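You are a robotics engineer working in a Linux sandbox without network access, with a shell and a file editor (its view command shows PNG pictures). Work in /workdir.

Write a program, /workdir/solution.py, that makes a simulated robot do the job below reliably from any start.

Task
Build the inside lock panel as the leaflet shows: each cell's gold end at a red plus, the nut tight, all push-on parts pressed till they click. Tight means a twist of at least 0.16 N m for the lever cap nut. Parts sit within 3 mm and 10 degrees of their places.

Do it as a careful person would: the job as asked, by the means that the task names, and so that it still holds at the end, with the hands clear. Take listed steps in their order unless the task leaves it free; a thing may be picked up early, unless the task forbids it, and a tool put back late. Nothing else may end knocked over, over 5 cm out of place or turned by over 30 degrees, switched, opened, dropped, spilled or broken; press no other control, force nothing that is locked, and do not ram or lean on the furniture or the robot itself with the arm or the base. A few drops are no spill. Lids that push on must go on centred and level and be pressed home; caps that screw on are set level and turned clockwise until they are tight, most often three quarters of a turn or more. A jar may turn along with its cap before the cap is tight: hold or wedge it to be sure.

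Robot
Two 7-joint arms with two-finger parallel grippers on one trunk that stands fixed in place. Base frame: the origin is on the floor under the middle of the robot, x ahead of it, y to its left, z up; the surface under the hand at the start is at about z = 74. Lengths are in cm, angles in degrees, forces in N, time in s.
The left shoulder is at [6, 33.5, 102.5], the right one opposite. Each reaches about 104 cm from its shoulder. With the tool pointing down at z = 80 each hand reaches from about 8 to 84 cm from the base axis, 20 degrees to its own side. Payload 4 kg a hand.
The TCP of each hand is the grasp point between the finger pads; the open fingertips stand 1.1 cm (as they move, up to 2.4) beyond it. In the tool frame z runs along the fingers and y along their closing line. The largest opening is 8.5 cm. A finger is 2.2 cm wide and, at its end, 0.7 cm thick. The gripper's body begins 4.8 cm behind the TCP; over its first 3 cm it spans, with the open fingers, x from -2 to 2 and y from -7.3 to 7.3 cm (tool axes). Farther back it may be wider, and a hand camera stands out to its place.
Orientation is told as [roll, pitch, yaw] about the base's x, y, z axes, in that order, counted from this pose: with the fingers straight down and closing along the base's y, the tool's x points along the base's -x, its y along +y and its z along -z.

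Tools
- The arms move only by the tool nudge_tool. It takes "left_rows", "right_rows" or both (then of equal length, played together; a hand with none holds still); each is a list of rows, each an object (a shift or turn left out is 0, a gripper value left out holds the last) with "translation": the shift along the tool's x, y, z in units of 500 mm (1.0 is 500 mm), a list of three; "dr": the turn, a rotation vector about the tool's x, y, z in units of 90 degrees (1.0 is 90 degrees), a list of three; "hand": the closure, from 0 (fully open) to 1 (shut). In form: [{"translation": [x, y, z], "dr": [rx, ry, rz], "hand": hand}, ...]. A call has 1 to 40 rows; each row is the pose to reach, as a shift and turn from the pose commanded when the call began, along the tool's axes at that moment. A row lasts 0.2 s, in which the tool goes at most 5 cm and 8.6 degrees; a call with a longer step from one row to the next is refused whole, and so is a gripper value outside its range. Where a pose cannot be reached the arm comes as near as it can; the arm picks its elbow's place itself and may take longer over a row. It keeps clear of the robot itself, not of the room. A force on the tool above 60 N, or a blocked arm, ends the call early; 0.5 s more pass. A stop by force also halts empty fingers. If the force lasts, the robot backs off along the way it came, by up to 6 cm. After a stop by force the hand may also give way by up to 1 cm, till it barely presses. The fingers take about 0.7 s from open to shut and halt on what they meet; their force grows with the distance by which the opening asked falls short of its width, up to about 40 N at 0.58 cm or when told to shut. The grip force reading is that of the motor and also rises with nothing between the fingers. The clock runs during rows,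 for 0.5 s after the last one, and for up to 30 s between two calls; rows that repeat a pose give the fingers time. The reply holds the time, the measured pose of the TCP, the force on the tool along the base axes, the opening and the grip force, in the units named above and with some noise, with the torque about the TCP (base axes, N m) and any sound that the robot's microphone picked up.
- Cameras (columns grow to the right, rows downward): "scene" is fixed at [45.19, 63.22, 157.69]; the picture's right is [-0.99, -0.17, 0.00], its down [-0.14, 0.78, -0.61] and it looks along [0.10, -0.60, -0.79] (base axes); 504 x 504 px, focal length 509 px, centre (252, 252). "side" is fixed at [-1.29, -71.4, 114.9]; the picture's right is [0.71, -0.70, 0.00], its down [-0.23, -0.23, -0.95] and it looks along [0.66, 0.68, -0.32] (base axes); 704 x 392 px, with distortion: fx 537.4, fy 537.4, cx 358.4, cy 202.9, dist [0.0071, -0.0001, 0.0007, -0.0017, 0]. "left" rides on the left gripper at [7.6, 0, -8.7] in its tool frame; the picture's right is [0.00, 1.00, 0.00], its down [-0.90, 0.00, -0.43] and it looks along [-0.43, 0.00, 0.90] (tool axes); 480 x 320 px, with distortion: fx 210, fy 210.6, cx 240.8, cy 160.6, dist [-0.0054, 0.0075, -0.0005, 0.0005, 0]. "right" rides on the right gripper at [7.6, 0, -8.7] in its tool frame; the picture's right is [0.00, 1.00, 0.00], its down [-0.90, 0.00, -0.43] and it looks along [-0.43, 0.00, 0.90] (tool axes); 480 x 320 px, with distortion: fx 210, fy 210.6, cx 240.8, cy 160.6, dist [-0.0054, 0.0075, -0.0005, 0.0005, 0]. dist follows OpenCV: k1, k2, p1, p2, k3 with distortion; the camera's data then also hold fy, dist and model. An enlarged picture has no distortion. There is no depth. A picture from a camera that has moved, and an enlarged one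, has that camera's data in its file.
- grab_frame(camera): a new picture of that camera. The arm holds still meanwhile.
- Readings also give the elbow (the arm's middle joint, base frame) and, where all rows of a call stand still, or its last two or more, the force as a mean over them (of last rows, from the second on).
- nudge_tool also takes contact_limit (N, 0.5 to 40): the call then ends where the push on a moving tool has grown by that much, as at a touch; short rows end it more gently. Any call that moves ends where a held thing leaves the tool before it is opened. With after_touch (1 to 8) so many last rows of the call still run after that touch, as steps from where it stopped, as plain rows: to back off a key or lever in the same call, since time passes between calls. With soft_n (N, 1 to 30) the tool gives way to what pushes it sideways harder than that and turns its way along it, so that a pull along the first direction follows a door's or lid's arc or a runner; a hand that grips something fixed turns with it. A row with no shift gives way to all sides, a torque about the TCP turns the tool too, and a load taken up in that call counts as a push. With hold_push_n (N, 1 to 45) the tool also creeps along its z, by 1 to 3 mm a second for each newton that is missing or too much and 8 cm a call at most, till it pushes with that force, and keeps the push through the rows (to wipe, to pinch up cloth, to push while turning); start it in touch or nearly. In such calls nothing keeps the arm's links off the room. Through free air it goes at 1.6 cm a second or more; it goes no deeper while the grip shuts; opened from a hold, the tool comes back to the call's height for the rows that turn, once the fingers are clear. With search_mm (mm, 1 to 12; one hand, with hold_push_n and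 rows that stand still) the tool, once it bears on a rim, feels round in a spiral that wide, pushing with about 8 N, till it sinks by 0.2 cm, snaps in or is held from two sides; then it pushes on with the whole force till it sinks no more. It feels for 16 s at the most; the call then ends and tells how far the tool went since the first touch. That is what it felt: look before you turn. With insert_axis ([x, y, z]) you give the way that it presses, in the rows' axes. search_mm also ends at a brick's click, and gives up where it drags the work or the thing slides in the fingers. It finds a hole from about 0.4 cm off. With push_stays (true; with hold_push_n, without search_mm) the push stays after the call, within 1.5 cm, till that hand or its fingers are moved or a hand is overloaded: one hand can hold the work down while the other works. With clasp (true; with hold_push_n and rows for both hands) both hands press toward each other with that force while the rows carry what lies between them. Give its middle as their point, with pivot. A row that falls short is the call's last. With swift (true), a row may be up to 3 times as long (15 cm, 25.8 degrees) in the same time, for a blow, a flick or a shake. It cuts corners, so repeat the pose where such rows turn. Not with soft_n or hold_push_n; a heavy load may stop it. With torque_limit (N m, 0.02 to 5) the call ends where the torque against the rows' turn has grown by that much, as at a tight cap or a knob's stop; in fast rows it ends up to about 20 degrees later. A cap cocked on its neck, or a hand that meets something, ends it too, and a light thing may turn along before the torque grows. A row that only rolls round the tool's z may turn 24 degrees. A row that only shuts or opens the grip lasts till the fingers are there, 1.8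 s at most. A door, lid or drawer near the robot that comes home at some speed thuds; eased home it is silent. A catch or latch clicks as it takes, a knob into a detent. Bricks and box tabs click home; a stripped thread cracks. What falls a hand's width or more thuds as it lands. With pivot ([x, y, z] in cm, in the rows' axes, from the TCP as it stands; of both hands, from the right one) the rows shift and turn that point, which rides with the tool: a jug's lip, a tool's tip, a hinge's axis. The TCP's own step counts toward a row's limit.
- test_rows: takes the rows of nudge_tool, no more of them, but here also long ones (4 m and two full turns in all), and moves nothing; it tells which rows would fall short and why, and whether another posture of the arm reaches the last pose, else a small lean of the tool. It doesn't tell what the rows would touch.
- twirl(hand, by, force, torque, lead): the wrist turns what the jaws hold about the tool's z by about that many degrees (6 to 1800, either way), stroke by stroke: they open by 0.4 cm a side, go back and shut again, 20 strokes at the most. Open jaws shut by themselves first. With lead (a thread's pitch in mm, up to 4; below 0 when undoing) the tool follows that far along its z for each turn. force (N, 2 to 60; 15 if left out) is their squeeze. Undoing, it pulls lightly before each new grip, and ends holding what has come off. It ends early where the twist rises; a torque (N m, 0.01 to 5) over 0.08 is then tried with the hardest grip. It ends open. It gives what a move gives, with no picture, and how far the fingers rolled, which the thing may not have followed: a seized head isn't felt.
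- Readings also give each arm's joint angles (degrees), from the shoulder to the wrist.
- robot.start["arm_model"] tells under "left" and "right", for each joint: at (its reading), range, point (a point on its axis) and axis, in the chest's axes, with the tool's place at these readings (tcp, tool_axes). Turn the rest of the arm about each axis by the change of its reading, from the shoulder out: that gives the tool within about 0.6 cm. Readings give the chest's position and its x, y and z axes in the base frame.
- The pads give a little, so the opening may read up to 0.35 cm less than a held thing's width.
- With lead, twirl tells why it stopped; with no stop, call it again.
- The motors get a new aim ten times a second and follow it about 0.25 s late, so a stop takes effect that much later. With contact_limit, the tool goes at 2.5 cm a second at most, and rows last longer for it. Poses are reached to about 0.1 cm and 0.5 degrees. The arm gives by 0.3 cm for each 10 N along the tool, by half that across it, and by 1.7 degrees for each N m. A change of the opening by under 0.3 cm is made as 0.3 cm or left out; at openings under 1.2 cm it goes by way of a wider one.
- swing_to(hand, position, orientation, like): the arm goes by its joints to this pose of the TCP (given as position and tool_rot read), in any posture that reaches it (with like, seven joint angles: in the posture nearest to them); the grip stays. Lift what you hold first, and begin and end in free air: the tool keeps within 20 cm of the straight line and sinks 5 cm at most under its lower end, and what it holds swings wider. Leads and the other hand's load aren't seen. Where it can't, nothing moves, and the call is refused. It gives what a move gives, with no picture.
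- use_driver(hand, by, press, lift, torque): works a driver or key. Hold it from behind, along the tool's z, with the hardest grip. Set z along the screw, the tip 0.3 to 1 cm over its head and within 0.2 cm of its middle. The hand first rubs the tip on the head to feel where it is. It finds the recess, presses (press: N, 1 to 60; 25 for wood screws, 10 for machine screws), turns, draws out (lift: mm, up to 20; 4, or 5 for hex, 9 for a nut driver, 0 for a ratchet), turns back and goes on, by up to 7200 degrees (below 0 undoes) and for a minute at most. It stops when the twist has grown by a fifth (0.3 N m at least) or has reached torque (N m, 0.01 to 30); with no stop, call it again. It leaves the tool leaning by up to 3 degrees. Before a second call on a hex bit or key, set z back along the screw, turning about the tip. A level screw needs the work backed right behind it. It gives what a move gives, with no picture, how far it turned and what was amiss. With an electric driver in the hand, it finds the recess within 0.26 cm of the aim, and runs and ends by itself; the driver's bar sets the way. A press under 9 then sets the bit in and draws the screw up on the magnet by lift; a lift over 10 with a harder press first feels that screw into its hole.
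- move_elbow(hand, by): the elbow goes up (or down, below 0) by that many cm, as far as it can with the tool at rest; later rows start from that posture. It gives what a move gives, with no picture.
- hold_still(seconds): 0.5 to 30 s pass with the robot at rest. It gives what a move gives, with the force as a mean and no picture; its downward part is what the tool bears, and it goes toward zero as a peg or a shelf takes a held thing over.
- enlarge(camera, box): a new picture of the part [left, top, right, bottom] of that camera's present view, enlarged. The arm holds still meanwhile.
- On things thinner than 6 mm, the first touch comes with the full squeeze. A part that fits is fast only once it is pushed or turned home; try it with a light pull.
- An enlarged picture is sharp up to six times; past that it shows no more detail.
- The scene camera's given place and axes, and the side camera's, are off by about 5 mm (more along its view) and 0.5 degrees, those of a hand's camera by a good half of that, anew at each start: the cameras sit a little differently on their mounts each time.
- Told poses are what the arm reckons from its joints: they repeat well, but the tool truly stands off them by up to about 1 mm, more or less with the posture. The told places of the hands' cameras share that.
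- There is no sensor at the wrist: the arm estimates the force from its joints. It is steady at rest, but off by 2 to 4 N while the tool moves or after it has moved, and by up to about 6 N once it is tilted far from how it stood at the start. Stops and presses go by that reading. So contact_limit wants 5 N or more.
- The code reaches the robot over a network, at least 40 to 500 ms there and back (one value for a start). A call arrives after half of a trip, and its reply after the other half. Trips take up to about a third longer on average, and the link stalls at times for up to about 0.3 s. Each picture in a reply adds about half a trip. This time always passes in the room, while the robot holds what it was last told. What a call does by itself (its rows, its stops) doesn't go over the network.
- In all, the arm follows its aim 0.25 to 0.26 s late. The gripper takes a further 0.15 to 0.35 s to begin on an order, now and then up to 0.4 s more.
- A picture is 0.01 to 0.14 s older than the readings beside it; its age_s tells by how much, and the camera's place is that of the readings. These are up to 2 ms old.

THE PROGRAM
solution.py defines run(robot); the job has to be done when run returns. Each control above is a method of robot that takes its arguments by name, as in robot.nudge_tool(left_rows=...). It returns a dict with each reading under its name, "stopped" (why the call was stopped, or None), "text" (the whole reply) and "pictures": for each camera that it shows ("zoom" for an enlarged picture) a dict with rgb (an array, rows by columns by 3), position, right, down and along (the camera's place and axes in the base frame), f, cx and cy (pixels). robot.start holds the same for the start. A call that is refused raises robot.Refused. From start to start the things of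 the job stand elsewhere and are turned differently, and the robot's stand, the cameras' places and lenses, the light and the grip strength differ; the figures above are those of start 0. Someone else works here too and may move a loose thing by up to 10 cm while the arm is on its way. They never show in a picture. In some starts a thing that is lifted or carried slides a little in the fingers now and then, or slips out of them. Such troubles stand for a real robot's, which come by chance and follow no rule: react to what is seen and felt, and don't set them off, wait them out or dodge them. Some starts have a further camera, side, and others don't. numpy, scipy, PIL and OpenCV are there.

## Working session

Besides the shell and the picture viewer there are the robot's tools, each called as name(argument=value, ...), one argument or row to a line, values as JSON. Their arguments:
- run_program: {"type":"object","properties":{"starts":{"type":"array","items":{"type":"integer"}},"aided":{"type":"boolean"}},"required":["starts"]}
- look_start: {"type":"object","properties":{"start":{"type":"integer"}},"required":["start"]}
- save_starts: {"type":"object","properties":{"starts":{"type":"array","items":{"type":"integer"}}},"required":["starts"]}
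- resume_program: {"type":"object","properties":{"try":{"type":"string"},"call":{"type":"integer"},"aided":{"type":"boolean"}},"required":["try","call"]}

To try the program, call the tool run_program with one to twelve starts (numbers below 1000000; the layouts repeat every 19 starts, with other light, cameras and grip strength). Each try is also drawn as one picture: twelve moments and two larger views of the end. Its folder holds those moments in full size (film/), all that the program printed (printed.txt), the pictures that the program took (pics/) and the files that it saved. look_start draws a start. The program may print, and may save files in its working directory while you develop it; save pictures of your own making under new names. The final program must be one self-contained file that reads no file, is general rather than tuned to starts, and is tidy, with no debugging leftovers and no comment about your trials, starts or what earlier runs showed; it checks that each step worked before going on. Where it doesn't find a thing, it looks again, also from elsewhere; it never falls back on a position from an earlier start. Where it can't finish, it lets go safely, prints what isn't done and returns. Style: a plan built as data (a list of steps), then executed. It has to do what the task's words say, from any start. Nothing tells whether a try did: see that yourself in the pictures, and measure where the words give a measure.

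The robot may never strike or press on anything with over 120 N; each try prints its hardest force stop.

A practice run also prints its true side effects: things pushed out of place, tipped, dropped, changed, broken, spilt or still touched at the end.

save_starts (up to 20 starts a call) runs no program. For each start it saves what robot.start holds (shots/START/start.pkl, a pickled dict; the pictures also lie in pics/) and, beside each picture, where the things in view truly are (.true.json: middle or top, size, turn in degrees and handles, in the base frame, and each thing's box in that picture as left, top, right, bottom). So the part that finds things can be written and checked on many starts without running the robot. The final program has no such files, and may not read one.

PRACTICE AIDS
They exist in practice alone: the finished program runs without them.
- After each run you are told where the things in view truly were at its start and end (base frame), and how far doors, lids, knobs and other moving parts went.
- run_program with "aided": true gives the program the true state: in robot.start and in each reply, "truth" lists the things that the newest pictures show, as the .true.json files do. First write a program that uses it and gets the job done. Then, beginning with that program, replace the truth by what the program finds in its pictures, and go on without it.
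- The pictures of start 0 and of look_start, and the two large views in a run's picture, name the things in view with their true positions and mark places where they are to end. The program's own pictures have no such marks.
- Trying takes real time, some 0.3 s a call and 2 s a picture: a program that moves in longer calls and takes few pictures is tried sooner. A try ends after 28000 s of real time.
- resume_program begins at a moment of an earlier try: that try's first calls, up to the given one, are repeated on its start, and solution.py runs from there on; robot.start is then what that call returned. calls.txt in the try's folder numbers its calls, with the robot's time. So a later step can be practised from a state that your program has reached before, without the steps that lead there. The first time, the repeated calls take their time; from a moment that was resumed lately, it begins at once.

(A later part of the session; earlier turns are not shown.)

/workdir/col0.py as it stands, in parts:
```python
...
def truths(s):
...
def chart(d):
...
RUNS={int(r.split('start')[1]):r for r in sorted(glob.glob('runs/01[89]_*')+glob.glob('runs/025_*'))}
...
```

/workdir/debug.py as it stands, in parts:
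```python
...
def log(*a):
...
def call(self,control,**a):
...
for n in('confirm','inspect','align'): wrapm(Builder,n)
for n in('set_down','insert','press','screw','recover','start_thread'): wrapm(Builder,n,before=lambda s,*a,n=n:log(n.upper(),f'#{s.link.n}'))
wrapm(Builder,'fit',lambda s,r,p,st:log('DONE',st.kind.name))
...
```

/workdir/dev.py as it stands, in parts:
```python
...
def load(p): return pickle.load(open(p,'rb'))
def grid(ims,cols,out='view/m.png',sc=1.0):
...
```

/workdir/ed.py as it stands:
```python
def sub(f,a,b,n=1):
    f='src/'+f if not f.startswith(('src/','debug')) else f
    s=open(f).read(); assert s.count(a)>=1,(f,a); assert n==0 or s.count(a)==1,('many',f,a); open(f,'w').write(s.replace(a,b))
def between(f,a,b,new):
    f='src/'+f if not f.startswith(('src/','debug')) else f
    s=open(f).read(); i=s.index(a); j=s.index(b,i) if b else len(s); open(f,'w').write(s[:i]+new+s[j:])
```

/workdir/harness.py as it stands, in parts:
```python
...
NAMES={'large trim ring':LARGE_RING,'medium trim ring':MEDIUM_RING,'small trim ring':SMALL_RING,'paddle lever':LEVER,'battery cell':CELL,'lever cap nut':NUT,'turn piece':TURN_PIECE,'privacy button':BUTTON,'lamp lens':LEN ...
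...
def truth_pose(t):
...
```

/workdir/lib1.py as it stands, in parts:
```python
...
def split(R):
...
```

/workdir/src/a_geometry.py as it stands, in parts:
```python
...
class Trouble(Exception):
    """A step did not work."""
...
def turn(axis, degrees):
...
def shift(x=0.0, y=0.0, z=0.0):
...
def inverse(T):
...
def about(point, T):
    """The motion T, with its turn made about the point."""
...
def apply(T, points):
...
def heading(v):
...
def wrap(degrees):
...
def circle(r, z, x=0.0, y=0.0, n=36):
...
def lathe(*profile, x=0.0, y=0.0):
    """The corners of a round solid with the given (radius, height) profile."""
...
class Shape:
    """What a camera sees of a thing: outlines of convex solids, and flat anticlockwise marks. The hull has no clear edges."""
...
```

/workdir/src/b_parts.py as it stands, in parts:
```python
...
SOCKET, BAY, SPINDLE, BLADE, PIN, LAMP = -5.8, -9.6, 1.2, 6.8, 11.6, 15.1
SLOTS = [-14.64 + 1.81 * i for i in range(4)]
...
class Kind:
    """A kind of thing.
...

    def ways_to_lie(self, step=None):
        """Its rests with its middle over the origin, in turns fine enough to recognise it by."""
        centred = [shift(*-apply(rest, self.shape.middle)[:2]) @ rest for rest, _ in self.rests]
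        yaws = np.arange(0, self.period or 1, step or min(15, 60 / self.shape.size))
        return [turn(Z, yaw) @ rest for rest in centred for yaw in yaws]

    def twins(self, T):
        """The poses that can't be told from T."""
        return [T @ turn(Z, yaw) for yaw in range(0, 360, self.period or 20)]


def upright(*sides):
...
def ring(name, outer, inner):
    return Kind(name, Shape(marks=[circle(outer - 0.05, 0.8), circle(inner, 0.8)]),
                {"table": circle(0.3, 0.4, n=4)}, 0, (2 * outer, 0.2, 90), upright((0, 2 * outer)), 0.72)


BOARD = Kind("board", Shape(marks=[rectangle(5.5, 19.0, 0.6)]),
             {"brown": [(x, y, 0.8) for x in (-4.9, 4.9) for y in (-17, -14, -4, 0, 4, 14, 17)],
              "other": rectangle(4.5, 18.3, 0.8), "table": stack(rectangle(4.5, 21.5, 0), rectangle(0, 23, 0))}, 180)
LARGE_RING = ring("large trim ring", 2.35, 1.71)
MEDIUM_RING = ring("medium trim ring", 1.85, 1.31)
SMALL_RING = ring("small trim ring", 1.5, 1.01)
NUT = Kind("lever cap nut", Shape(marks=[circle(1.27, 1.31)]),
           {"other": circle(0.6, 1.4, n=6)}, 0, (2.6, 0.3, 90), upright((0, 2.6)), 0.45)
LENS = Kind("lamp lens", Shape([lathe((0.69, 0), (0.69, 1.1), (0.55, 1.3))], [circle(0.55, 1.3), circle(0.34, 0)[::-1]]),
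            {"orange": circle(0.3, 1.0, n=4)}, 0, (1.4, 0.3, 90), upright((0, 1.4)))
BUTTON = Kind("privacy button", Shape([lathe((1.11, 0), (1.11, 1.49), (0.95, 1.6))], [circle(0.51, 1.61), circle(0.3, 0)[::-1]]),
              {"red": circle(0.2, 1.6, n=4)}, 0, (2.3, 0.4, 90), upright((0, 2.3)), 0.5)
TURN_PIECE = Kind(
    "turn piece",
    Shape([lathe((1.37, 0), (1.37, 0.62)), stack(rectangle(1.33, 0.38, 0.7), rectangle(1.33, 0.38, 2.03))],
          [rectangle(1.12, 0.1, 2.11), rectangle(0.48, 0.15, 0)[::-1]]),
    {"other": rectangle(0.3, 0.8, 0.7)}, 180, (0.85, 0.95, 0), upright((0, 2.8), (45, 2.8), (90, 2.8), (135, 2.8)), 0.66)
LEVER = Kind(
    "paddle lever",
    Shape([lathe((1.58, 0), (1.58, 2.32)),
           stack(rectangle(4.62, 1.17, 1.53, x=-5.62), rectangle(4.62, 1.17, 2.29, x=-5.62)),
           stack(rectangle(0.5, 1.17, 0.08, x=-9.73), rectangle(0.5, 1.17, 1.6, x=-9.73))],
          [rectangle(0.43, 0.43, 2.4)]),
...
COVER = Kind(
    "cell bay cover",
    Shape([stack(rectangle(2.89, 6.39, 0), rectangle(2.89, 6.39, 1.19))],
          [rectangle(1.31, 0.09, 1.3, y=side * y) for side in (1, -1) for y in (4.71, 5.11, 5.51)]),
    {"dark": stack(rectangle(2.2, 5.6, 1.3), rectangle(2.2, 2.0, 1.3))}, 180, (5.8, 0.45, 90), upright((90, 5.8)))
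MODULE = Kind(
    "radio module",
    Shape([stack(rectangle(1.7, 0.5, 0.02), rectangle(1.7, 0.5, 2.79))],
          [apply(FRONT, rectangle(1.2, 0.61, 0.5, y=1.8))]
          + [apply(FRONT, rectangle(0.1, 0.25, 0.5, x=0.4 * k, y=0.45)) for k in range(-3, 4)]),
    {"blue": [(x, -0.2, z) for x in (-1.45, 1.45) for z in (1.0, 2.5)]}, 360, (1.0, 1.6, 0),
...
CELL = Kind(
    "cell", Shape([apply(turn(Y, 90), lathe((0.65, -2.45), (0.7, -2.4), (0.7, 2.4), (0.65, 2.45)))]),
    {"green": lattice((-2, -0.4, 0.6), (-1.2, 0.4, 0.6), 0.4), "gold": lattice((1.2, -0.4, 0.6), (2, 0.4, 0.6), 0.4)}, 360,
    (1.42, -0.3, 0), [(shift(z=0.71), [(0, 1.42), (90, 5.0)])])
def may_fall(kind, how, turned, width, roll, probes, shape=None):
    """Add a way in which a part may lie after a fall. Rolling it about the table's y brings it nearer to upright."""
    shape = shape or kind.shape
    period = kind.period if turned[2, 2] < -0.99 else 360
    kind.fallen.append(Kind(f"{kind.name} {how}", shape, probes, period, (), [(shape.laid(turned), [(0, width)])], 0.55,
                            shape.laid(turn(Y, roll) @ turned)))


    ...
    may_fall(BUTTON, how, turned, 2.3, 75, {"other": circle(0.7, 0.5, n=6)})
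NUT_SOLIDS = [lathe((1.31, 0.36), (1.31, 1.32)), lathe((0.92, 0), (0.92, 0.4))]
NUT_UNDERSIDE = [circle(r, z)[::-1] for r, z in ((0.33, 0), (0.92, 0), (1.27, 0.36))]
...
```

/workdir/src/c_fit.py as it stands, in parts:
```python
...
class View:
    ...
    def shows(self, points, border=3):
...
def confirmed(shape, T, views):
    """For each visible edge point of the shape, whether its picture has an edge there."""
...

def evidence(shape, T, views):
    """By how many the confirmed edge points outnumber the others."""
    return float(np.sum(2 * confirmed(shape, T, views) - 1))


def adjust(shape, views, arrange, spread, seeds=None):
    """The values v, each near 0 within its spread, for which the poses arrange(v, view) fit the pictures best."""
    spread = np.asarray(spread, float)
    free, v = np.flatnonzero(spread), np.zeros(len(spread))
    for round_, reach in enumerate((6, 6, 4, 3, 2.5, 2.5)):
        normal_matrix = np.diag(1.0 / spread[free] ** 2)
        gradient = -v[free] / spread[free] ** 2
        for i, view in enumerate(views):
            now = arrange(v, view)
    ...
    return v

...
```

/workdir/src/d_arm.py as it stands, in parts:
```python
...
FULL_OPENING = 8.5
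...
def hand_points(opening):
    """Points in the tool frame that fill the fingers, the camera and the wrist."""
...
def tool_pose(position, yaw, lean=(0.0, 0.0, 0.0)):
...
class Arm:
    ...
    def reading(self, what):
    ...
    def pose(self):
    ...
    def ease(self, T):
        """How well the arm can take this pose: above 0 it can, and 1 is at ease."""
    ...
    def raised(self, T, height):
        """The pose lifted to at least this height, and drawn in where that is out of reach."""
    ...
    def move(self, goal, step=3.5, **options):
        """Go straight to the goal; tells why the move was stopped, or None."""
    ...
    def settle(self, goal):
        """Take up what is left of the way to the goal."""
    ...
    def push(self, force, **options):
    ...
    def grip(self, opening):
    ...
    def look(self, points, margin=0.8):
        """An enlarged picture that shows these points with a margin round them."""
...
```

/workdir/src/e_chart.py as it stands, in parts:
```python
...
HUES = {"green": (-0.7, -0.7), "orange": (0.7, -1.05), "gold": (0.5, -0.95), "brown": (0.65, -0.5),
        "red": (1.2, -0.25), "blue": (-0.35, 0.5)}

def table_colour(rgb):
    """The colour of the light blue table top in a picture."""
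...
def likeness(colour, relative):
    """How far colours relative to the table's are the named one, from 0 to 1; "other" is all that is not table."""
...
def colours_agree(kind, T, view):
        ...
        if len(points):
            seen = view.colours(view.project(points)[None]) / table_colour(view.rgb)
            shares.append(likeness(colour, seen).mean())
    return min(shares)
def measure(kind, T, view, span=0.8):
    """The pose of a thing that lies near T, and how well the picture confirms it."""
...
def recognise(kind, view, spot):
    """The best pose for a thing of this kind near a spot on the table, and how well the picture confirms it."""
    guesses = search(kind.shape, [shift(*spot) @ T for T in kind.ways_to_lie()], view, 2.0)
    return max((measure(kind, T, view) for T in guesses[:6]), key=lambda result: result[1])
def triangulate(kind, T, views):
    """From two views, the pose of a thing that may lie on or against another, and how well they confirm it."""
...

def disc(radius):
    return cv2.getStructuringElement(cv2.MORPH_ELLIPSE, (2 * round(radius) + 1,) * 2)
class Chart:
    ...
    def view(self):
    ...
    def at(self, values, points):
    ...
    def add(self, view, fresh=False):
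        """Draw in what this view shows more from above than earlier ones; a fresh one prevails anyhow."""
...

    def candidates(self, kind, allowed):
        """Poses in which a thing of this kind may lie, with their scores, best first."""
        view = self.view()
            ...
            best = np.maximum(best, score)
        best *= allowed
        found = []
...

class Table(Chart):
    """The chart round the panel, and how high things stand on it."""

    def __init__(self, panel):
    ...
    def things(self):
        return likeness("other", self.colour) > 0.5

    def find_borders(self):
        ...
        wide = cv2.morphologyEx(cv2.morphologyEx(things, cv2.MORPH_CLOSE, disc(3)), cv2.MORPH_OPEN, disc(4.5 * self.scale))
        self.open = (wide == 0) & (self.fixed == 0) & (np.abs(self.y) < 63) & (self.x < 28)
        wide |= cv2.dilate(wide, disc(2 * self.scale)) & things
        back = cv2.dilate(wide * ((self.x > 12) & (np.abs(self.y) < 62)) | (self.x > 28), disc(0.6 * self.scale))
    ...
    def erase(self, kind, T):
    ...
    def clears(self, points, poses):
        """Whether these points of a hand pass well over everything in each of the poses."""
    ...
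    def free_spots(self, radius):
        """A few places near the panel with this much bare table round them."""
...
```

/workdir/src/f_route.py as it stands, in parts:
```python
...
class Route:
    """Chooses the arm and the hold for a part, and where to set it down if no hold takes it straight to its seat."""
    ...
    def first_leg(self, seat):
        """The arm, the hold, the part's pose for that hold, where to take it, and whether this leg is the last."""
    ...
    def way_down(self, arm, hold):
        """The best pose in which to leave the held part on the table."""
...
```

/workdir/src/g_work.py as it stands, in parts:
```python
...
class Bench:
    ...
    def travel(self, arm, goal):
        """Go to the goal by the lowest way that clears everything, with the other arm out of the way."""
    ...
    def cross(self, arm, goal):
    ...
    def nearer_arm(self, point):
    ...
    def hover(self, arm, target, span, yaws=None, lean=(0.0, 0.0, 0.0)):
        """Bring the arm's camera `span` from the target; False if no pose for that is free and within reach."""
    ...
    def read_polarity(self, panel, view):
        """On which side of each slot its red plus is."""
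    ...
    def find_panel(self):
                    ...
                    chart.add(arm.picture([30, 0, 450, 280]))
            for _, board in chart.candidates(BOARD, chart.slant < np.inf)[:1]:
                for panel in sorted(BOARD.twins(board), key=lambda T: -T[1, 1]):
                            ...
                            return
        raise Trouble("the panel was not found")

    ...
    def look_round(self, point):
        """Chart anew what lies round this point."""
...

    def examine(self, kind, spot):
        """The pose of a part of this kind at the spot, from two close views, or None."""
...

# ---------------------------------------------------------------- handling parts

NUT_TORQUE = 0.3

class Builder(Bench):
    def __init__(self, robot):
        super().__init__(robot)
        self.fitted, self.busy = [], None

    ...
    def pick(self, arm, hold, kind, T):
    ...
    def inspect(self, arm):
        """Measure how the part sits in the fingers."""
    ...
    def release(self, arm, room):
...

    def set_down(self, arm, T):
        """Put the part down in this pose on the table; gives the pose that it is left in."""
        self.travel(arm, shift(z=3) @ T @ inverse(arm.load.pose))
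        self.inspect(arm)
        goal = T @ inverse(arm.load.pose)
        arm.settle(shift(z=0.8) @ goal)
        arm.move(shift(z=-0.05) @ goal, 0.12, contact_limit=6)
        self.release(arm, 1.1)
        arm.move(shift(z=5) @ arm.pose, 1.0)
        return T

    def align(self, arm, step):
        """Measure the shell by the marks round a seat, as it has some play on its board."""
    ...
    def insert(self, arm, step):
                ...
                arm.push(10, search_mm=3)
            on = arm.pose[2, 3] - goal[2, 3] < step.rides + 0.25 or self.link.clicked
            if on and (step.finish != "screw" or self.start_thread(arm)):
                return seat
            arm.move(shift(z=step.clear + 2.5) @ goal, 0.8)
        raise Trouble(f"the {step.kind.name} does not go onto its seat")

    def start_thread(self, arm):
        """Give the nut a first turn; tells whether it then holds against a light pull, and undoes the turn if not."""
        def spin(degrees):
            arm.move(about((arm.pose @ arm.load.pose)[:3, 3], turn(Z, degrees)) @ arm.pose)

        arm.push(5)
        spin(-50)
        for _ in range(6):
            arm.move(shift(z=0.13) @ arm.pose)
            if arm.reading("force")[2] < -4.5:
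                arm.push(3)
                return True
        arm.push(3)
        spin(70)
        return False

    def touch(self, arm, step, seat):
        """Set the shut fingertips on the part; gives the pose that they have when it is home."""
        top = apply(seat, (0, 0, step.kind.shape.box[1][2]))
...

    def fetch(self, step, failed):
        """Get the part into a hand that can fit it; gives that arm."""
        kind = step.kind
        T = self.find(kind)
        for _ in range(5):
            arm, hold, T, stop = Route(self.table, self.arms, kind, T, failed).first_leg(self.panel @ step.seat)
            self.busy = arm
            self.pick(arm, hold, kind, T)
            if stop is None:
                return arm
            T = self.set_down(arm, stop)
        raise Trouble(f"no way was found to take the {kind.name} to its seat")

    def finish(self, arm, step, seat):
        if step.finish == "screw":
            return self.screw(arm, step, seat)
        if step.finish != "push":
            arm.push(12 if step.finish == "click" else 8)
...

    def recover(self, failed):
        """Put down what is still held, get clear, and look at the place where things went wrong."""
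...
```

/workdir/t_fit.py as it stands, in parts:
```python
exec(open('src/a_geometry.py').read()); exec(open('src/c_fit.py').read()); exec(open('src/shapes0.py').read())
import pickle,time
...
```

```bash
cd /workdir && python3 - <<'E'
from ed import *
sub('e_chart.py','"blue": (-0.35, 0.5)}','"blue": (-0.22, 0.5)}\nTABLE_TINT = np.exp((-0.16, 0.0, 0.11))')
sub('e_chart.py','''[None]) / table_colour(view.rgb)
''','''[None]) / (TABLE_TINT * table_colour(view.rgb)[1])
''')
sub('b_parts.py','''    return Kind(name, Shape(marks=[circle(outer - 0.05, 0.8), circle(inner, 0.8)]),
                {"table": circle(0.3, 0.4, n=4)}, 0, (2 * outer, 0.2, 90), upright((0, 2 * outer)), 0.72)''',
'''    shape = Shape(marks=[circle(outer - 0.05, 0.8), circle(inner, 0.8)], hull=[circle(outer, 0)])
    return Kind(name, shape, {}, 0, (2 * outer, 0.2, 90), upright((0, 2 * outer)), 0.72)''')
sub('b_parts.py','''NUT = Kind("lever cap nut", Shape(marks=[circle(1.27, 1.31)]),
           {"other": circle(0.6, 1.4, n=6)}, 0, (2.6, 0.3, 90), upright((0, 2.6)), 0.45)''',
'''NUT = Kind("lever cap nut", Shape(marks=[circle(1.27, 1.31)]), {}, 0, (2.6, 0.3, 90), upright((0, 2.6)), 0.45)''')
sub('b_parts.py',', hull=[circle(outer, 0)])',')')
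between('b_parts.py','    def ways_to_lie(','    def twins(','''    def ways_to_lie(self, step, rests=None):
        """Its rests, or the first few, with its middle over the origin and turned in steps of so many degrees."""
        centred = [shift(*-apply(rest, self.shape.middle)[:2]) @ rest for rest, _ in self.rests[:rests]]
        return [turn(Z, yaw) @ rest for rest in centred for yaw in np.arange(0, self.period or 1, step)]

    def looks(self):
        """The poses to recognise it by."""
        return self.ways_to_lie(min(15, 60 / self.shape.size), 1)

''')
sub('e_chart.py','kind.ways_to_lie()','kind.looks()',0)
sub('b_parts.py','[(0, width)])], 0.55,','[(0, width)])], 0.52,')
sub('b_parts.py','lathe((1.31, 0.36), (1.31, 1.32))','lathe((1.31, 0.36), (1.31, 1.33), (0.6, 1.41))')
between('c_fit.py','def evidence(','def adjust(','')
between('e_chart.py','def disc(','def disc(','''def evidence(kind, T, views):
    """How much the pictures speak for a thing of this kind in this pose, to set against other kinds."""
    return sum(float(np.sum(confirmed(kind.shape, measure(kind, T, view)[0], [view]) - 0.35)) for view in views)


''')
sub('e_chart.py','''        return likeness("other", self.colour) > 0.5
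''','''        """Where the colour is not the table's, or an edge shows."""
        light = np.log(self.colour.mean(2) + 0.04)
        return (likeness("other", self.colour) > 0.5) | (cv2.morphologyEx(light, cv2.MORPH_GRADIENT, disc(1)) > 0.12)
''')
between('g_work.py','    def examine(self','\n\n# ---------------------------------------------------------------- handling parts','''    def examine(self, kinds, spot):
        """Which of these kinds lies at the spot and in what pose, from two close views; None if none does."""
        arm = self.nearer_arm(spot)
        if not self.hover(arm, spot, 24):
            return None
        margin = kinds[0].shape.size / 2 + 3.5
        views = [arm.look(spot, margin)]
        self.table.add(views[0], fresh=True)
        found = [(kind, T) for kind in kinds for T, share in [recognise(kind, views[0], spot)] if share >= kind.sure]
        if not found:
            return None
        kind, T = found[0]
        across = turn(Z, heading(T[:3, 0]) + 90)[:3, 0]
        asides = [shift(*step) @ arm.pose for step in (9 * across, -9 * across, 8 * X, -8 * X, 8 * Y, -8 * Y)]
        aside = next((P for P in asides if arm.ease(P) > 0 and self.table.clears(hand_points(arm.opening), [P])), None)
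        if aside is not None and not arm.move(aside):
            views.append(arm.look(apply(T, kind.shape.middle), margin))
            found = [(kind, P) for kind, T in found for P, share in [triangulate(kind, T, views)] if share > 0.8 * kind.sure]
        return max(found, key=lambda option: evidence(*option, views), default=None)

    def find(self, part, last_seen=None):
        """How and where a loose part lies. One that was lost from sight may have fallen over, and is likely near."""
        kinds = [part] if last_seen is None else [part] + part.fallen
        for survey in (False, True):
            for arm in self.arms if survey else ():
                self.survey(arm)
            likely = self.table.open * (1.0 if last_seen is None else 1.0 + 0.5 * self.table.near(last_seen, 13))
            for _ in range(4):
                options = [(*self.table.best_match(kind, likely), kind) for kind in kinds]
                _, T, kind = max(options, key=lambda option: option[0])
                spot = np.array([*apply(T, kind.shape.middle)[:2], self.table.level])
                found = self.examine(kinds, spot)
                if found:
                    return found
                likely[self.table.near(spot, 1.5)] = 0
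                self.look_round(spot)
        raise Trouble(f"the {part.name} was not found")
''')
sub('e_chart.py','''    def candidates(self, kind, allowed):
        """Poses in which a thing of this kind may lie, with their scores, best first."""''','''    def best_match(self, kind, likely):
        """The score and the pose of the best match for a thing of this kind, with each place weighted as likely."""''')
between('e_chart.py','        best *= allowed','\n\nclass Table','''        best *= likely
        spot = np.unravel_index(best.argmax(), best.shape)
        return best[spot], shift(*self.frame[:3, :3] @ (self.x[spot], self.y[spot], 0.0)) @ poses[which[spot]]
''')
between('g_work.py','            for _, board in chart.candidates','        raise Trouble("the panel was not found")','''            _, board = chart.best_match(BOARD, chart.slant < np.inf)
            for panel in sorted(BOARD.twins(board), key=lambda T: -T[1, 1]):
                self.table = Table(panel)
                bay = apply(panel, (0, BAY, 3))
                if self.hover(arm, bay, 24, [arm.side * yaw for yaw in (90, 75, 105)]):
                    self.polarity = self.read_polarity(panel, arm.look(bay, 7))
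                    if len(self.polarity) == len(SLOTS):
                        self.panel = panel
                        return
''')
E
cat > cand0.py <<'E'
exec(open('col0.py').read().split("if __name__")[0])
kinds=[globals()[a] for a in sys.argv[1:]]
ORDER=[MODULE,CELL,COVER,LARGE_RING,MEDIUM_RING,SMALL_RING,LENS,BUTTON,TURN_PIECE,LEVER,NUT]; ims=[]
for s,run in sorted(RUNS.items()):
    d=load(run+'/data.pkl'); tab=chart(d); out=[]; ts=truths(s)
    if s in(6,10,18,3):
        im=(np.clip(tab.colour*120,0,255)).astype(np.uint8)[:,:,::-1].copy(); im[~tab.open,2]=255; im[tab.open&tab.things()]=(0,200,0); ims.append(np.rot90(im))
    for k in ORDER:
        mine=[truth_pose(t) for t in ts if NAMES[t['name']] is k]
        if k in kinds:
            near=sum(tab.near(apply(P,k.shape.middle),1.3) for P in mine)>0
            good=tab.best_match(k,tab.open&near)[0]; bad=tab.best_match(k,tab.open&~near)[0]
            out.append(f"{k.name[:6]} {good:.2f}/{bad:.2f}"+("!" if bad>good else ' '))
        for P in mine: tab.erase(k,P)
    print(s,*out)
grid(ims,2,sc=0.65)
E
./py cand0.py MODULE NUT
```

```text
0 radio  0.32/0.19  lever  0.64/0.32 
1 radio  0.31/0.15  lever  0.57/0.35 
2 radio  0.27/0.17  lever  0.66/0.36 
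3 radio  0.27/0.13  lever  0.64/0.37 
4 radio  0.30/0.15  lever  0.63/0.38 
5 radio  0.34/0.20  lever  0.52/0.39 
6 radio  0.24/0.15  lever  0.58/0.45 
7 radio  0.28/0.16  lever  0.56/0.35 
8 radio  0.28/0.15  lever  0.64/0.37 
9 radio  0.30/0.15  lever  0.69/0.38 
10 radio  0.23/0.14  lever  0.66/0.48 
11 radio  0.32/0.18  lever  0.70/0.40 
12 radio  0.30/0.16  lever  0.64/0.41 
13 radio  0.28/0.16  lever  0.71/0.39 
14 radio  0.28/0.16  lever  0.63/0.41 
15 radio  0.29/0.15  lever  0.60/0.41 
16 radio  0.45/0.23  lever  0.67/0.35 
17 radio  0.26/0.15  lever  0.52/0.40 
18 radio  0.26/0.16  lever  0.40/0.38 
```

View /workdir/view/m.png

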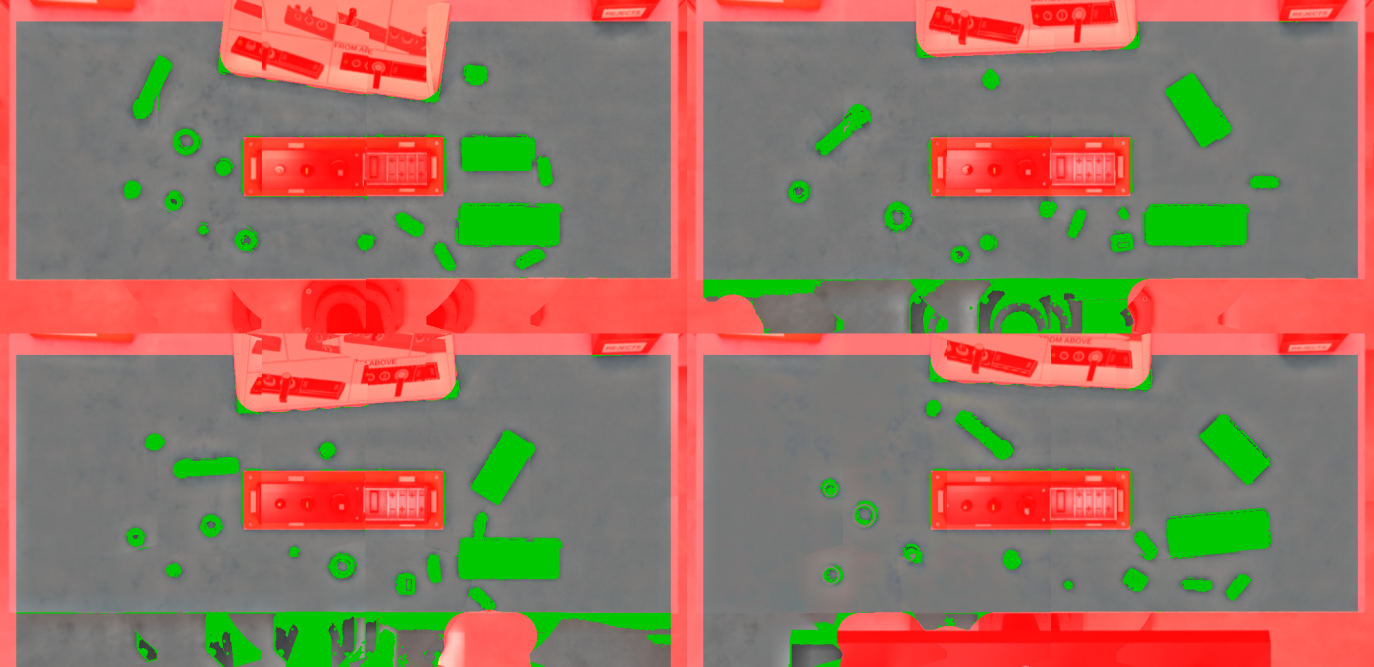

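```bash
cd /workdir && python3 - <<'E'
from ed import *
sub('e_chart.py','''        self.open = (wide == 0) & (self.fixed == 0) & (np.abs(self.y) < 63) & (self.x < 28)
''','''        front = self.x[0, (things.mean(0) > 0.45) & (self.x[0] < -10)].max(initial=-22)
        self.open = (wide == 0) & (self.fixed == 0) & (np.abs(self.y) < 63) & (self.x > front) & (self.x < 28)
''')
between('g_work.py','            on = arm.pose[2, 3] - goal[2, 3] < step.rides + 0.25 or','    def touch(self','''            on = arm.pose[2, 3] - goal[2, 3] < step.rides + 0.25 or self.link.clicked
            if on and step.finish != "screw":
                return seat
            if on:
                arm.push(5)
                arm.move(about((arm.pose @ arm.load.pose)[:3, 3], turn(Z, -50)) @ arm.pose)
            if self.holds_fast(arm):
                return seat
            arm.move(shift(z=goal[2, 3] + step.clear + 2.5 - arm.pose[2, 3]) @ arm.pose, 0.8)
        raise Trouble(f"the {step.kind.name} does not go onto its seat")

    def holds_fast(self, arm):
        """Whether the held part stays on its seat against a light pull. If not, it is left just off the seat."""
        low = arm.pose[2, 3]
        for _ in range(14):
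            arm.move(shift(z=0.15) @ arm.pose)
            if arm.reading("force")[2] < -5:
                arm.push(3)
                return True
            if arm.pose[2, 3] - low > 0.6:
                break
        return False

''')
between('g_work.py','    def fetch(self','    def finish(self','''    def fetch(self, step, failed):
        """Get the part into a hand that can fit it, standing it up first if it has fallen over; gives that arm."""
        kind, T = self.find(step.kind, self.last_seen)
        for _ in range(10):
            arm, hold, T, goal, last = Route(self.table, self.arms, kind, T, failed).first_leg(self.panel @ step.seat)
            self.busy = arm
            self.pick(arm, hold, kind, T)
            if last and kind is step.kind:
                return arm
            self.set_down(arm, goal)
            T = goal
            if last:
                self.recover(failed)
                kind, T = self.find(step.kind, self.last_seen)
        raise Trouble(f"no way was found to take the {step.kind.name} to its seat")

''')
between('g_work.py','    def set_down(self','    def align(self','''    def set_down(self, arm, T):
        """Leave the part in this pose on the table."""
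        self.travel(arm, shift(z=3) @ T @ inverse(arm.load.pose))
        self.inspect(arm)
        goal = T @ inverse(arm.load.pose)
        arm.settle(shift(z=0.8) @ goal)
        arm.move(shift(z=-0.05) @ goal, 0.12, contact_limit=6)
        self.release(arm, 1.1)
        arm.move(shift(z=5) @ arm.pose, 1.0)

''')
between('g_work.py','    def recover(self',None,'''    def let_go(self, arm, failed):
        """Put down what the hand still holds, and lift it clear; gives the place that it was at."""
        if arm.load:
            arm.grip(0)
        if arm.load and arm.opening > 0.3:
            kind, hold = arm.load.kind, arm.load.hold
            goal = Route(self.table, [arm], kind, arm.pose @ arm.load.pose, failed).way_down(arm, hold) @ hold.tool
            self.travel(arm, shift(z=4) @ goal)
            arm.move(shift(z=-0.1) @ goal, 0.2, contact_limit=6)
        arm.load = None
        arm.grip(min(arm.opening + 1.0, FULL_OPENING))
        place = arm.pose[:3, 3]
        arm.move(arm.raised(arm.pose, place[2] + 5), 1.0)
        return place

    def recover(self, failed):
        """Free the hand that was at work, and look at the place where it left the part."""
        if self.busy:
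            self.last_seen = self.let_go(self.busy, failed)
            self.busy = None
            self.look_round(self.last_seen)

    def fit(self, step):
        failed, self.last_seen = [], None
        for _ in range(7):
            try:
                self.recover(failed)
                arm = self.fetch(step, failed)
                self.link.clicked = False
                self.finish(arm, step, self.insert(arm, step))
                self.fitted.append(step)
                self.busy = None
                return
            except Trouble as trouble:
                print(f"Trouble: {trouble}.")
                failed.append(self.aim)
        raise Trouble(f"the {step.kind.name} could not be fitted")

    def withdraw(self):
        """Put down whatever is still held, and take both hands away."""
        for arm in sorted(self.arms, key=lambda arm: arm is not self.busy):
            try:
                if arm is self.busy:
                    self.let_go(arm, [self.aim])
                self.cross(arm, arm.rest)
            except Trouble as trouble:
                print(f"The {arm.name} hand stays where it is, as {trouble}.")
''')
sub('g_work.py','self.fitted, self.busy = [], None','self.fitted, self.busy, self.last_seen = [], None, None')
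sub('g_work.py','''        kinds = [part] if last_seen is None else [part] + part.fallen
        for survey in (False, True):
''','''        for survey in (False, True):
            kinds = [part] + part.fallen if survey or last_seen is not None else [part]
''')
sub('debug.py',"'recover','start_thread')","'recover','holds_fast')")
E
cat >> debug.py <<'E'

# fault injection: let a part go from a height with a tilted hand
FAULTS={}
_insert=Builder.insert
def insert(self,arm,step):
    todo=FAULTS.get(step.kind.name)
    if todo:
        tilt,h=todo.pop(0); spot=self.table.free_spots(5)[0]; T=None
        for yaw in sorted(range(0,360,30),key=lambda y:abs(wrap(y-arm.yaw))):
            T=tool_pose(spot[:3,3]+Z*h,yaw)@turn(Y,tilt)
            if arm.ease(T)>0.3 and self.table.clears(hand_points(arm.opening)[::1]*1,[shift(z=4)@T]): break
        self.travel(arm,T); log('INJECT DROP',step.kind.name,tilt,h); arm.grip(arm.opening+1.5); arm.grip(0)
        r=self.link.call('enlarge',camera='scene',box=[0,0,504,504])
        for t in r.get('truth',[]):
            if t['name']==step.kind.name: log('TRUTH',np.array(t['centre'])-self.panel[:3,3],'tilt',t['tilt'])
        raise Trouble('injected drop')
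    return _insert(self,arm,step)
Builder.insert=insert
E
cat > exp.py <<'E'
FAULTS.update({'radio module':[(-60,8)],'lamp lens':[(-62,9),(30,12)],'privacy button':[(-62,9),(30,12)],'turn piece':[(-62,9),(30,12)],'lever cap nut':[(-62,9),(30,12)]})
_plan=make_plan
def make_plan(p): return [s for s in _plan(p) if s.kind not in(CELL,COVER)]
E
cat debug.py exp.py > tmp_dbg.py; sh mk.sh tmp_dbg.py;  ./py -c "import solution" 2>&1 | tail -3; cat > fr0.py <<'E'
exec(open('col0.py').read().split("if __name__")[0])
print([(s,round(float(t.x[t.open].min()),1)) for s,run in sorted(RUNS.items()) for t in [chart(load(run+'/data.pkl'))]])
E
./py fr0.py; sed -i 's/^def evidence.*//' /dev/null; grep -n "def insert" -A24 src/g_work.py
```

```text
[(0, -21.4), (1, -21.4), (2, -21.4), (3, -21.4), (4, -21.4), (5, -21.5), (6, -21.5), (7, -21.5), (8, -21.4), (9, -21.4), (10, -21.5), (11, -21.4), (12, -21.4), (13, -21.4), (14, -21.4), (15, -21.4), (16, -21.4), (17, -21.5), (18, -21.4)]
232:    def insert(self, arm, step):
233-        """Lower the part onto its seat; gives the seat's pose."""
234-        seat = self.panel @ step.seat
235-        self.travel(arm, shift(z=step.clear + 2.5) @ seat @ inverse(arm.load.pose))
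236-        for attempt in range(3):
237-            self.inspect(arm)
238-            self.align(arm, step)
239-            seat = self.shell @ step.seat
240-            goal = seat @ inverse(arm.load.pose)
241-            arm.move(shift(z=step.clear) @ goal, 0.8, contact_limit=8)
242-            if arm.pose[2, 3] - goal[2, 3] < step.clear + 0.3:
243-                arm.settle(shift(z=step.clear) @ goal)
244-                arm.move(shift(z=step.rides - 0.1) @ goal, 0.15, contact_limit=6)
245-            if arm.pose[2, 3] - goal[2, 3] > step.rides + 0.25 or (step.finish == "screw" and attempt):
246-                arm.push(10, search_mm=3)
247-            on = arm.pose[2, 3] - goal[2, 3] < step.rides + 0.25 or self.link.clicked
248-            if on and step.finish != "screw":
249-                return seat
250-            if on:
251-                arm.push(5)
252-                arm.move(about((arm.pose @ arm.load.pose)[:3, 3], turn(Z, -50)) @ arm.pose)
253-            if self.holds_fast(arm):
254-                return seat
255-            arm.move(shift(z=goal[2, 3] + step.clear + 2.5 - arm.pose[2, 3]) @ arm.pose, 0.8)
256-        raise Trouble(f"the {step.kind.name} does not go onto its seat")sed: couldn't edit /dev/null: not a regular file
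```

run_program(
  starts=[0,7,14,18],
  aided=true,
)

```text
start 0: the program ran to its end; ended at 1879 s after 1002 calls; force stops 1, the hardest at 60 N; side effects: none; picture: runs/028_start0/film.png
truly, at the start (base frame, cm): large trim ring middle [56.0, -0.9, 74.4], turned 81.0 degrees; medium trim ring middle [49.5, 18.9, 74.4], turned 29.0 degrees; small trim ring middle [74.5, 3.6, 74.4], turned -90.0 degrees; paddle lever middle [72.3, 30.4, 75.2], turned 141.0 degrees; battery cell middle [53.7, -15.4, 74.7], turned -114.0 degrees; battery cell middle [45.1, -24.8, 74.7], turned 12.0 degrees; battery cell middle [45.8, -33.1, 74.7], turned -165.0 degrees; battery cell middle [61.5, -31.8, 74.7], turned 9.0 degrees; lever cap nut middle [52.3, 11.9, 74.7], turned 144.0 degrees; turn piece middle [58.3, 24.2, 75.0], turned -163.0 degrees; privacy button middle [61.2, 37.1, 74.8], turned 13.0 degrees; lamp lens middle [60.5, -23.4, 74.6], turned 117.0 degrees; radio module middle [77.2, -15.5, 74.5], turned 127.0 degrees; cell bay cover middle [68.0, -33.7, 74.6], turned 93.0 degrees; cell rest middle [52.5, -32.0, 74.5], turned -90.0 degrees; inside panel shell middle [64.0, 0.0, 78.1], turned -90.0 degrees
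truly, at the end (base frame, cm): large trim ring middle [64.2, 1.1, 77.9], turned 1.0 degrees; medium trim ring middle [64.2, 6.7, 77.9], turned -111.0 degrees; small trim ring middle [64.1, 11.5, 77.9], turned -169.0 degrees; paddle lever middle [72.3, 30.4, 75.2], turned 141.0 degrees; battery cell middle [53.7, -15.4, 74.7], turned -114.0 degrees; battery cell middle [45.1, -24.8, 74.7], turned 12.0 degrees; battery cell middle [45.8, -33.1, 74.7], turned -165.0 degrees; battery cell middle [61.5, -31.8, 74.7], turned 9.0 degrees; lever cap nut middle [52.1, -6.9, 75.3], turned 1.0 degrees; turn piece middle [58.3, 24.2, 75.0], turned -163.0 degrees; privacy button middle [50.0, -4.0, 74.8], turned 145.0 degrees; lamp lens middle [64.1, 15.0, 78.2], turned 163.0 degrees; radio module middle [64.1, -5.9, 76.7], turned -89.0 degrees; cell bay cover middle [68.0, -33.7, 74.6], turned 93.0 degrees; cell rest middle [52.5, -32.0, 74.5], turned -90.0 degrees
Trouble: injected drop.
Trouble: injected drop.
Trouble: injected drop.
Trouble: injected drop.
Trouble: the privacy button on its side is not where it was seen.
Trouble: the privacy button was not found.
Trouble: the privacy button was not found.
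Trouble: injected drop.
Trouble: the privacy button was not found.
Trouble: the privacy button upside down is not where it was seen.
Stopped, as the privacy button could not be fitted. Not fitted: privacy button, turn piece, paddle lever, lever cap nut.

start 7: the program ran to its end; ended at 599 s after 260 calls; force stops 0; side effects: none; picture: runs/028_start7/film.png
truly, at the start (base frame, cm): large trim ring middle [38.8, 43.7, 74.4], turned -112.0 degrees; medium trim ring middle [50.9, 31.3, 74.4], turned 170.0 degrees; small trim ring middle [69.2, 17.9, 74.4], turned -61.0 degrees; paddle lever middle [57.2, 43.6, 75.2], turned 118.0 degrees; battery cell middle [39.2, -14.4, 74.7], turned -129.0 degrees; battery cell middle [36.5, -30.5, 75.0], turned 109.0 degrees; battery cell middle [34.6, -39.8, 74.7], turned -152.0 degrees; battery cell middle [42.8, -43.3, 75.1], turned 166.0 degrees; lever cap nut middle [56.2, 24.2, 74.7], turned -16.0 degrees; turn piece middle [66.6, 34.7, 75.0], turned -81.0 degrees; privacy button middle [38.3, 4.9, 74.8], turned -134.0 degrees; lamp lens middle [43.7, 3.4, 74.6], turned 170.0 degrees; radio module middle [69.6, -4.6, 74.5], turned 175.0 degrees; cell bay cover middle [66.7, -27.3, 74.6], turned -147.0 degrees; inside panel shell middle [54.0, 0.0, 78.1], turned -90.0 degrees; cell rest middle [42.5, -32.8, 74.5], turned -89.0 degrees
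truly, at the end (base frame, cm): large trim ring middle [38.8, 43.7, 74.4], turned -112.0 degrees; medium trim ring middle [50.9, 31.3, 74.4], turned 170.0 degrees; small trim ring middle [69.2, 17.9, 74.4], turned -61.0 degrees; paddle lever middle [57.2, 43.6, 75.2], turned 118.0 degrees; battery cell middle [39.2, -14.4, 74.7], turned -129.0 degrees; battery cell middle [36.5, -30.5, 75.0], turned 109.0 degrees; battery cell middle [34.6, -39.8, 74.7], turned -152.0 degrees; battery cell middle [42.8, -43.3, 75.1], turned 166.0 degrees; lever cap nut middle [56.2, 24.2, 74.7], turned -16.0 degrees; turn piece middle [66.6, 34.7, 75.0], turned -81.0 degrees; privacy button middle [38.3, 4.9, 74.8], turned -134.0 degrees; lamp lens middle [43.7, 3.4, 74.6], turned 170.0 degrees; radio module middle [40.4, -3.6, 75.7], turned 180.0 degrees; cell bay cover middle [66.7, -27.3, 74.6], turned -147.0 degrees; cell rest middle [42.5, -32.8, 74.5], turned -89.0 degrees
Trouble: injected drop.
Trouble: the radio module on a short edge is not where it was seen.
Trouble: the radio module on a short edge is not where it was seen.
Trouble: the radio module on a short edge is not where it was seen.
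Trouble: the radio module on a short edge is not where it was seen.
Trouble: the radio module on a short edge is not where it was seen.
Trouble: the radio module on a short edge is not where it was seen.
Stopped, as the radio module could not be fitted. Not fitted: radio module, large trim ring, medium trim ring, small trim ring, lamp lens, privacy button, turn piece, paddle lever, lever cap nut.

start 14: the program ran to its end; ended at 371 s after 188 calls; force stops 0; side effects: none; picture: runs/028_start14/film.png
truly, at the start (base frame, cm): large trim ring middle [41.1, -6.3, 74.4], turned 119.0 degrees; medium trim ring middle [47.5, 31.5, 74.4], turned -116.0 degrees; small trim ring middle [54.1, 15.3, 74.4], turned 75.0 degrees; paddle lever middle [63.2, 9.2, 75.2], turned -166.0 degrees; battery cell middle [41.5, -19.6, 74.7], turned 30.0 degrees; battery cell middle [37.7, -32.9, 75.3], turned -81.0 degrees; battery cell middle [39.9, -42.1, 75.3], turned -90.0 degrees; battery cell middle [50.9, -55.1, 74.7], turned -129.0 degrees; lever cap nut middle [53.7, 21.2, 74.7], turned 81.0 degrees; turn piece middle [41.1, 6.2, 75.0], turned -112.0 degrees; privacy button middle [66.8, -12.8, 74.8], turned -97.0 degrees; lamp lens middle [64.4, -4.8, 74.6], turned 86.0 degrees; radio module middle [66.5, -21.1, 74.5], turned 78.0 degrees; cell bay cover middle [52.4, -43.5, 74.6], turned 167.0 degrees; inside panel shell middle [54.0, -10.0, 78.1], turned -90.0 degrees; cell rest middle [39.9, -39.8, 74.5], turned -90.0 degrees
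truly, at the end (base frame, cm): large trim ring middle [41.1, -6.3, 74.4], turned 119.0 degrees; medium trim ring middle [47.5, 31.5, 74.4], turned -116.0 degrees; small trim ring middle [54.1, 15.3, 74.4], turned 75.0 degrees; paddle lever middle [63.2, 9.2, 75.2], turned -166.0 degrees; battery cell middle [41.5, -19.6, 74.7], turned 30.0 degrees; battery cell middle [37.7, -32.9, 75.3], turned -81.0 degrees; battery cell middle [39.9, -42.1, 75.3], turned -90.0 degrees; battery cell middle [50.9, -55.1, 74.7], turned -129.0 degrees; lever cap nut middle [53.7, 21.2, 74.7], turned 81.0 degrees; turn piece middle [41.1, 6.2, 75.0], turned -112.0 degrees; privacy button middle [66.8, -12.8, 74.8], turned -97.0 degrees; lamp lens middle [64.4, -4.8, 74.6], turned 86.0 degrees; radio module middle [41.6, 18.4, 75.7], turned -120.0 degrees; cell bay cover middle [52.4, -43.5, 74.6], turned 167.0 degrees; cell rest middle [39.9, -39.8, 74.5], turned -90.0 degrees
Trouble: injected drop.
Trouble: the radio module on a short edge is not where it was seen.
Trouble: the radio module on a short edge is not where it was seen.
Trouble: the radio module on a short edge is not where it was seen.
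Trouble: the radio module on a short edge is not where it was seen.
Trouble: the radio module on a short edge is not where it was seen.
Trouble: the radio module on a short edge is not where it was seen.
Stopped, as the radio module could not be fitted. Not fitted: radio module, large trim ring, medium trim ring, small trim ring, lamp lens, privacy button, turn piece, paddle lever, lever cap nut.

start 18: the program ran to its end; ended at 493 s after 245 calls; force stops 0; side effects: none; picture: runs/028_start18/film.png
truly, at the start (base frame, cm): large trim ring middle [41.2, 32.0, 74.4], turned -65.0 degrees; medium trim ring middle [29.6, 38.3, 74.4], turned -155.0 degrees; small trim ring middle [46.2, 38.5, 74.4], turned -82.0 degrees; paddle lever middle [56.4, 8.8, 75.2], turned 142.0 degrees; battery cell middle [35.0, -22.1, 74.7], turned 128.0 degrees; battery cell middle [37.1, -33.8, 75.3], turned -85.0 degrees; battery cell middle [27.6, -32.0, 74.7], turned -2.0 degrees; battery cell middle [27.1, -40.1, 74.7], turned 51.0 degrees; lever cap nut middle [33.6, 23.0, 74.7], turned -115.0 degrees; turn piece middle [32.3, 3.7, 75.0], turned 168.0 degrees; privacy button middle [61.8, 18.7, 74.8], turned 151.0 degrees; lamp lens middle [27.6, -7.3, 74.6], turned -27.0 degrees; radio module middle [28.6, -20.4, 74.5], turned 149.0 degrees; cell bay cover middle [53.6, -39.4, 74.6], turned 45.0 degrees; inside panel shell middle [44.0, 0.0, 78.1], turned -90.0 degrees; cell rest middle [37.3, -36.1, 74.5], turned -85.0 degrees
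truly, at the end (base frame, cm): large trim ring middle [41.2, 32.0, 74.4], turned -65.0 degrees; medium trim ring middle [29.6, 38.3, 74.4], turned -155.0 degrees; small trim ring middle [46.2, 38.5, 74.4], turned -82.0 degrees; paddle lever middle [56.4, 8.8, 75.2], turned 142.0 degrees; battery cell middle [35.0, -22.1, 74.7], turned 128.0 degrees; battery cell middle [37.1, -33.8, 75.3], turned -85.0 degrees; battery cell middle [27.6, -32.0, 74.7], turned -2.0 degrees; battery cell middle [27.1, -40.1, 74.7], turned 51.0 degrees; lever cap nut middle [33.6, 23.0, 74.7], turned -115.0 degrees; turn piece middle [32.3, 3.7, 75.0], turned 168.0 degrees; privacy button middle [61.8, 18.7, 74.8], turned 151.0 degrees; lamp lens middle [27.6, -7.3, 74.6], turned -27.0 degrees; radio module middle [30.6, 13.6, 75.7], turned 180.0 degrees; cell bay cover middle [53.6, -39.4, 74.6], turned 45.0 degrees; cell rest middle [37.3, -36.1, 74.5], turned -85.0 degrees
Trouble: the left hand was stopped on its way: stopped (left hand): the held thing left the tool; the commanded pose is now the measured one.
Trouble: the right hand was stopped on its way: stopped in row 4 (right hand): the held thing left the tool; the commanded pose is now the measured one.
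Trouble: the radio module on a short edge is not where it was seen.
Trouble: the fingers did not get round the radio module on a long edge.
Trouble: the radio module on a long edge is not where it was seen.
Trouble: the fingers did not close on the radio module on a long edge.
Trouble: the radio module on a short edge is not where it was seen.
Stopped, as the radio module could not be fitted. Not fitted: radio module, large trim ring, medium trim ring, small trim ring, lamp lens, privacy button, turn piece, paddle lever, lever cap nut.
```

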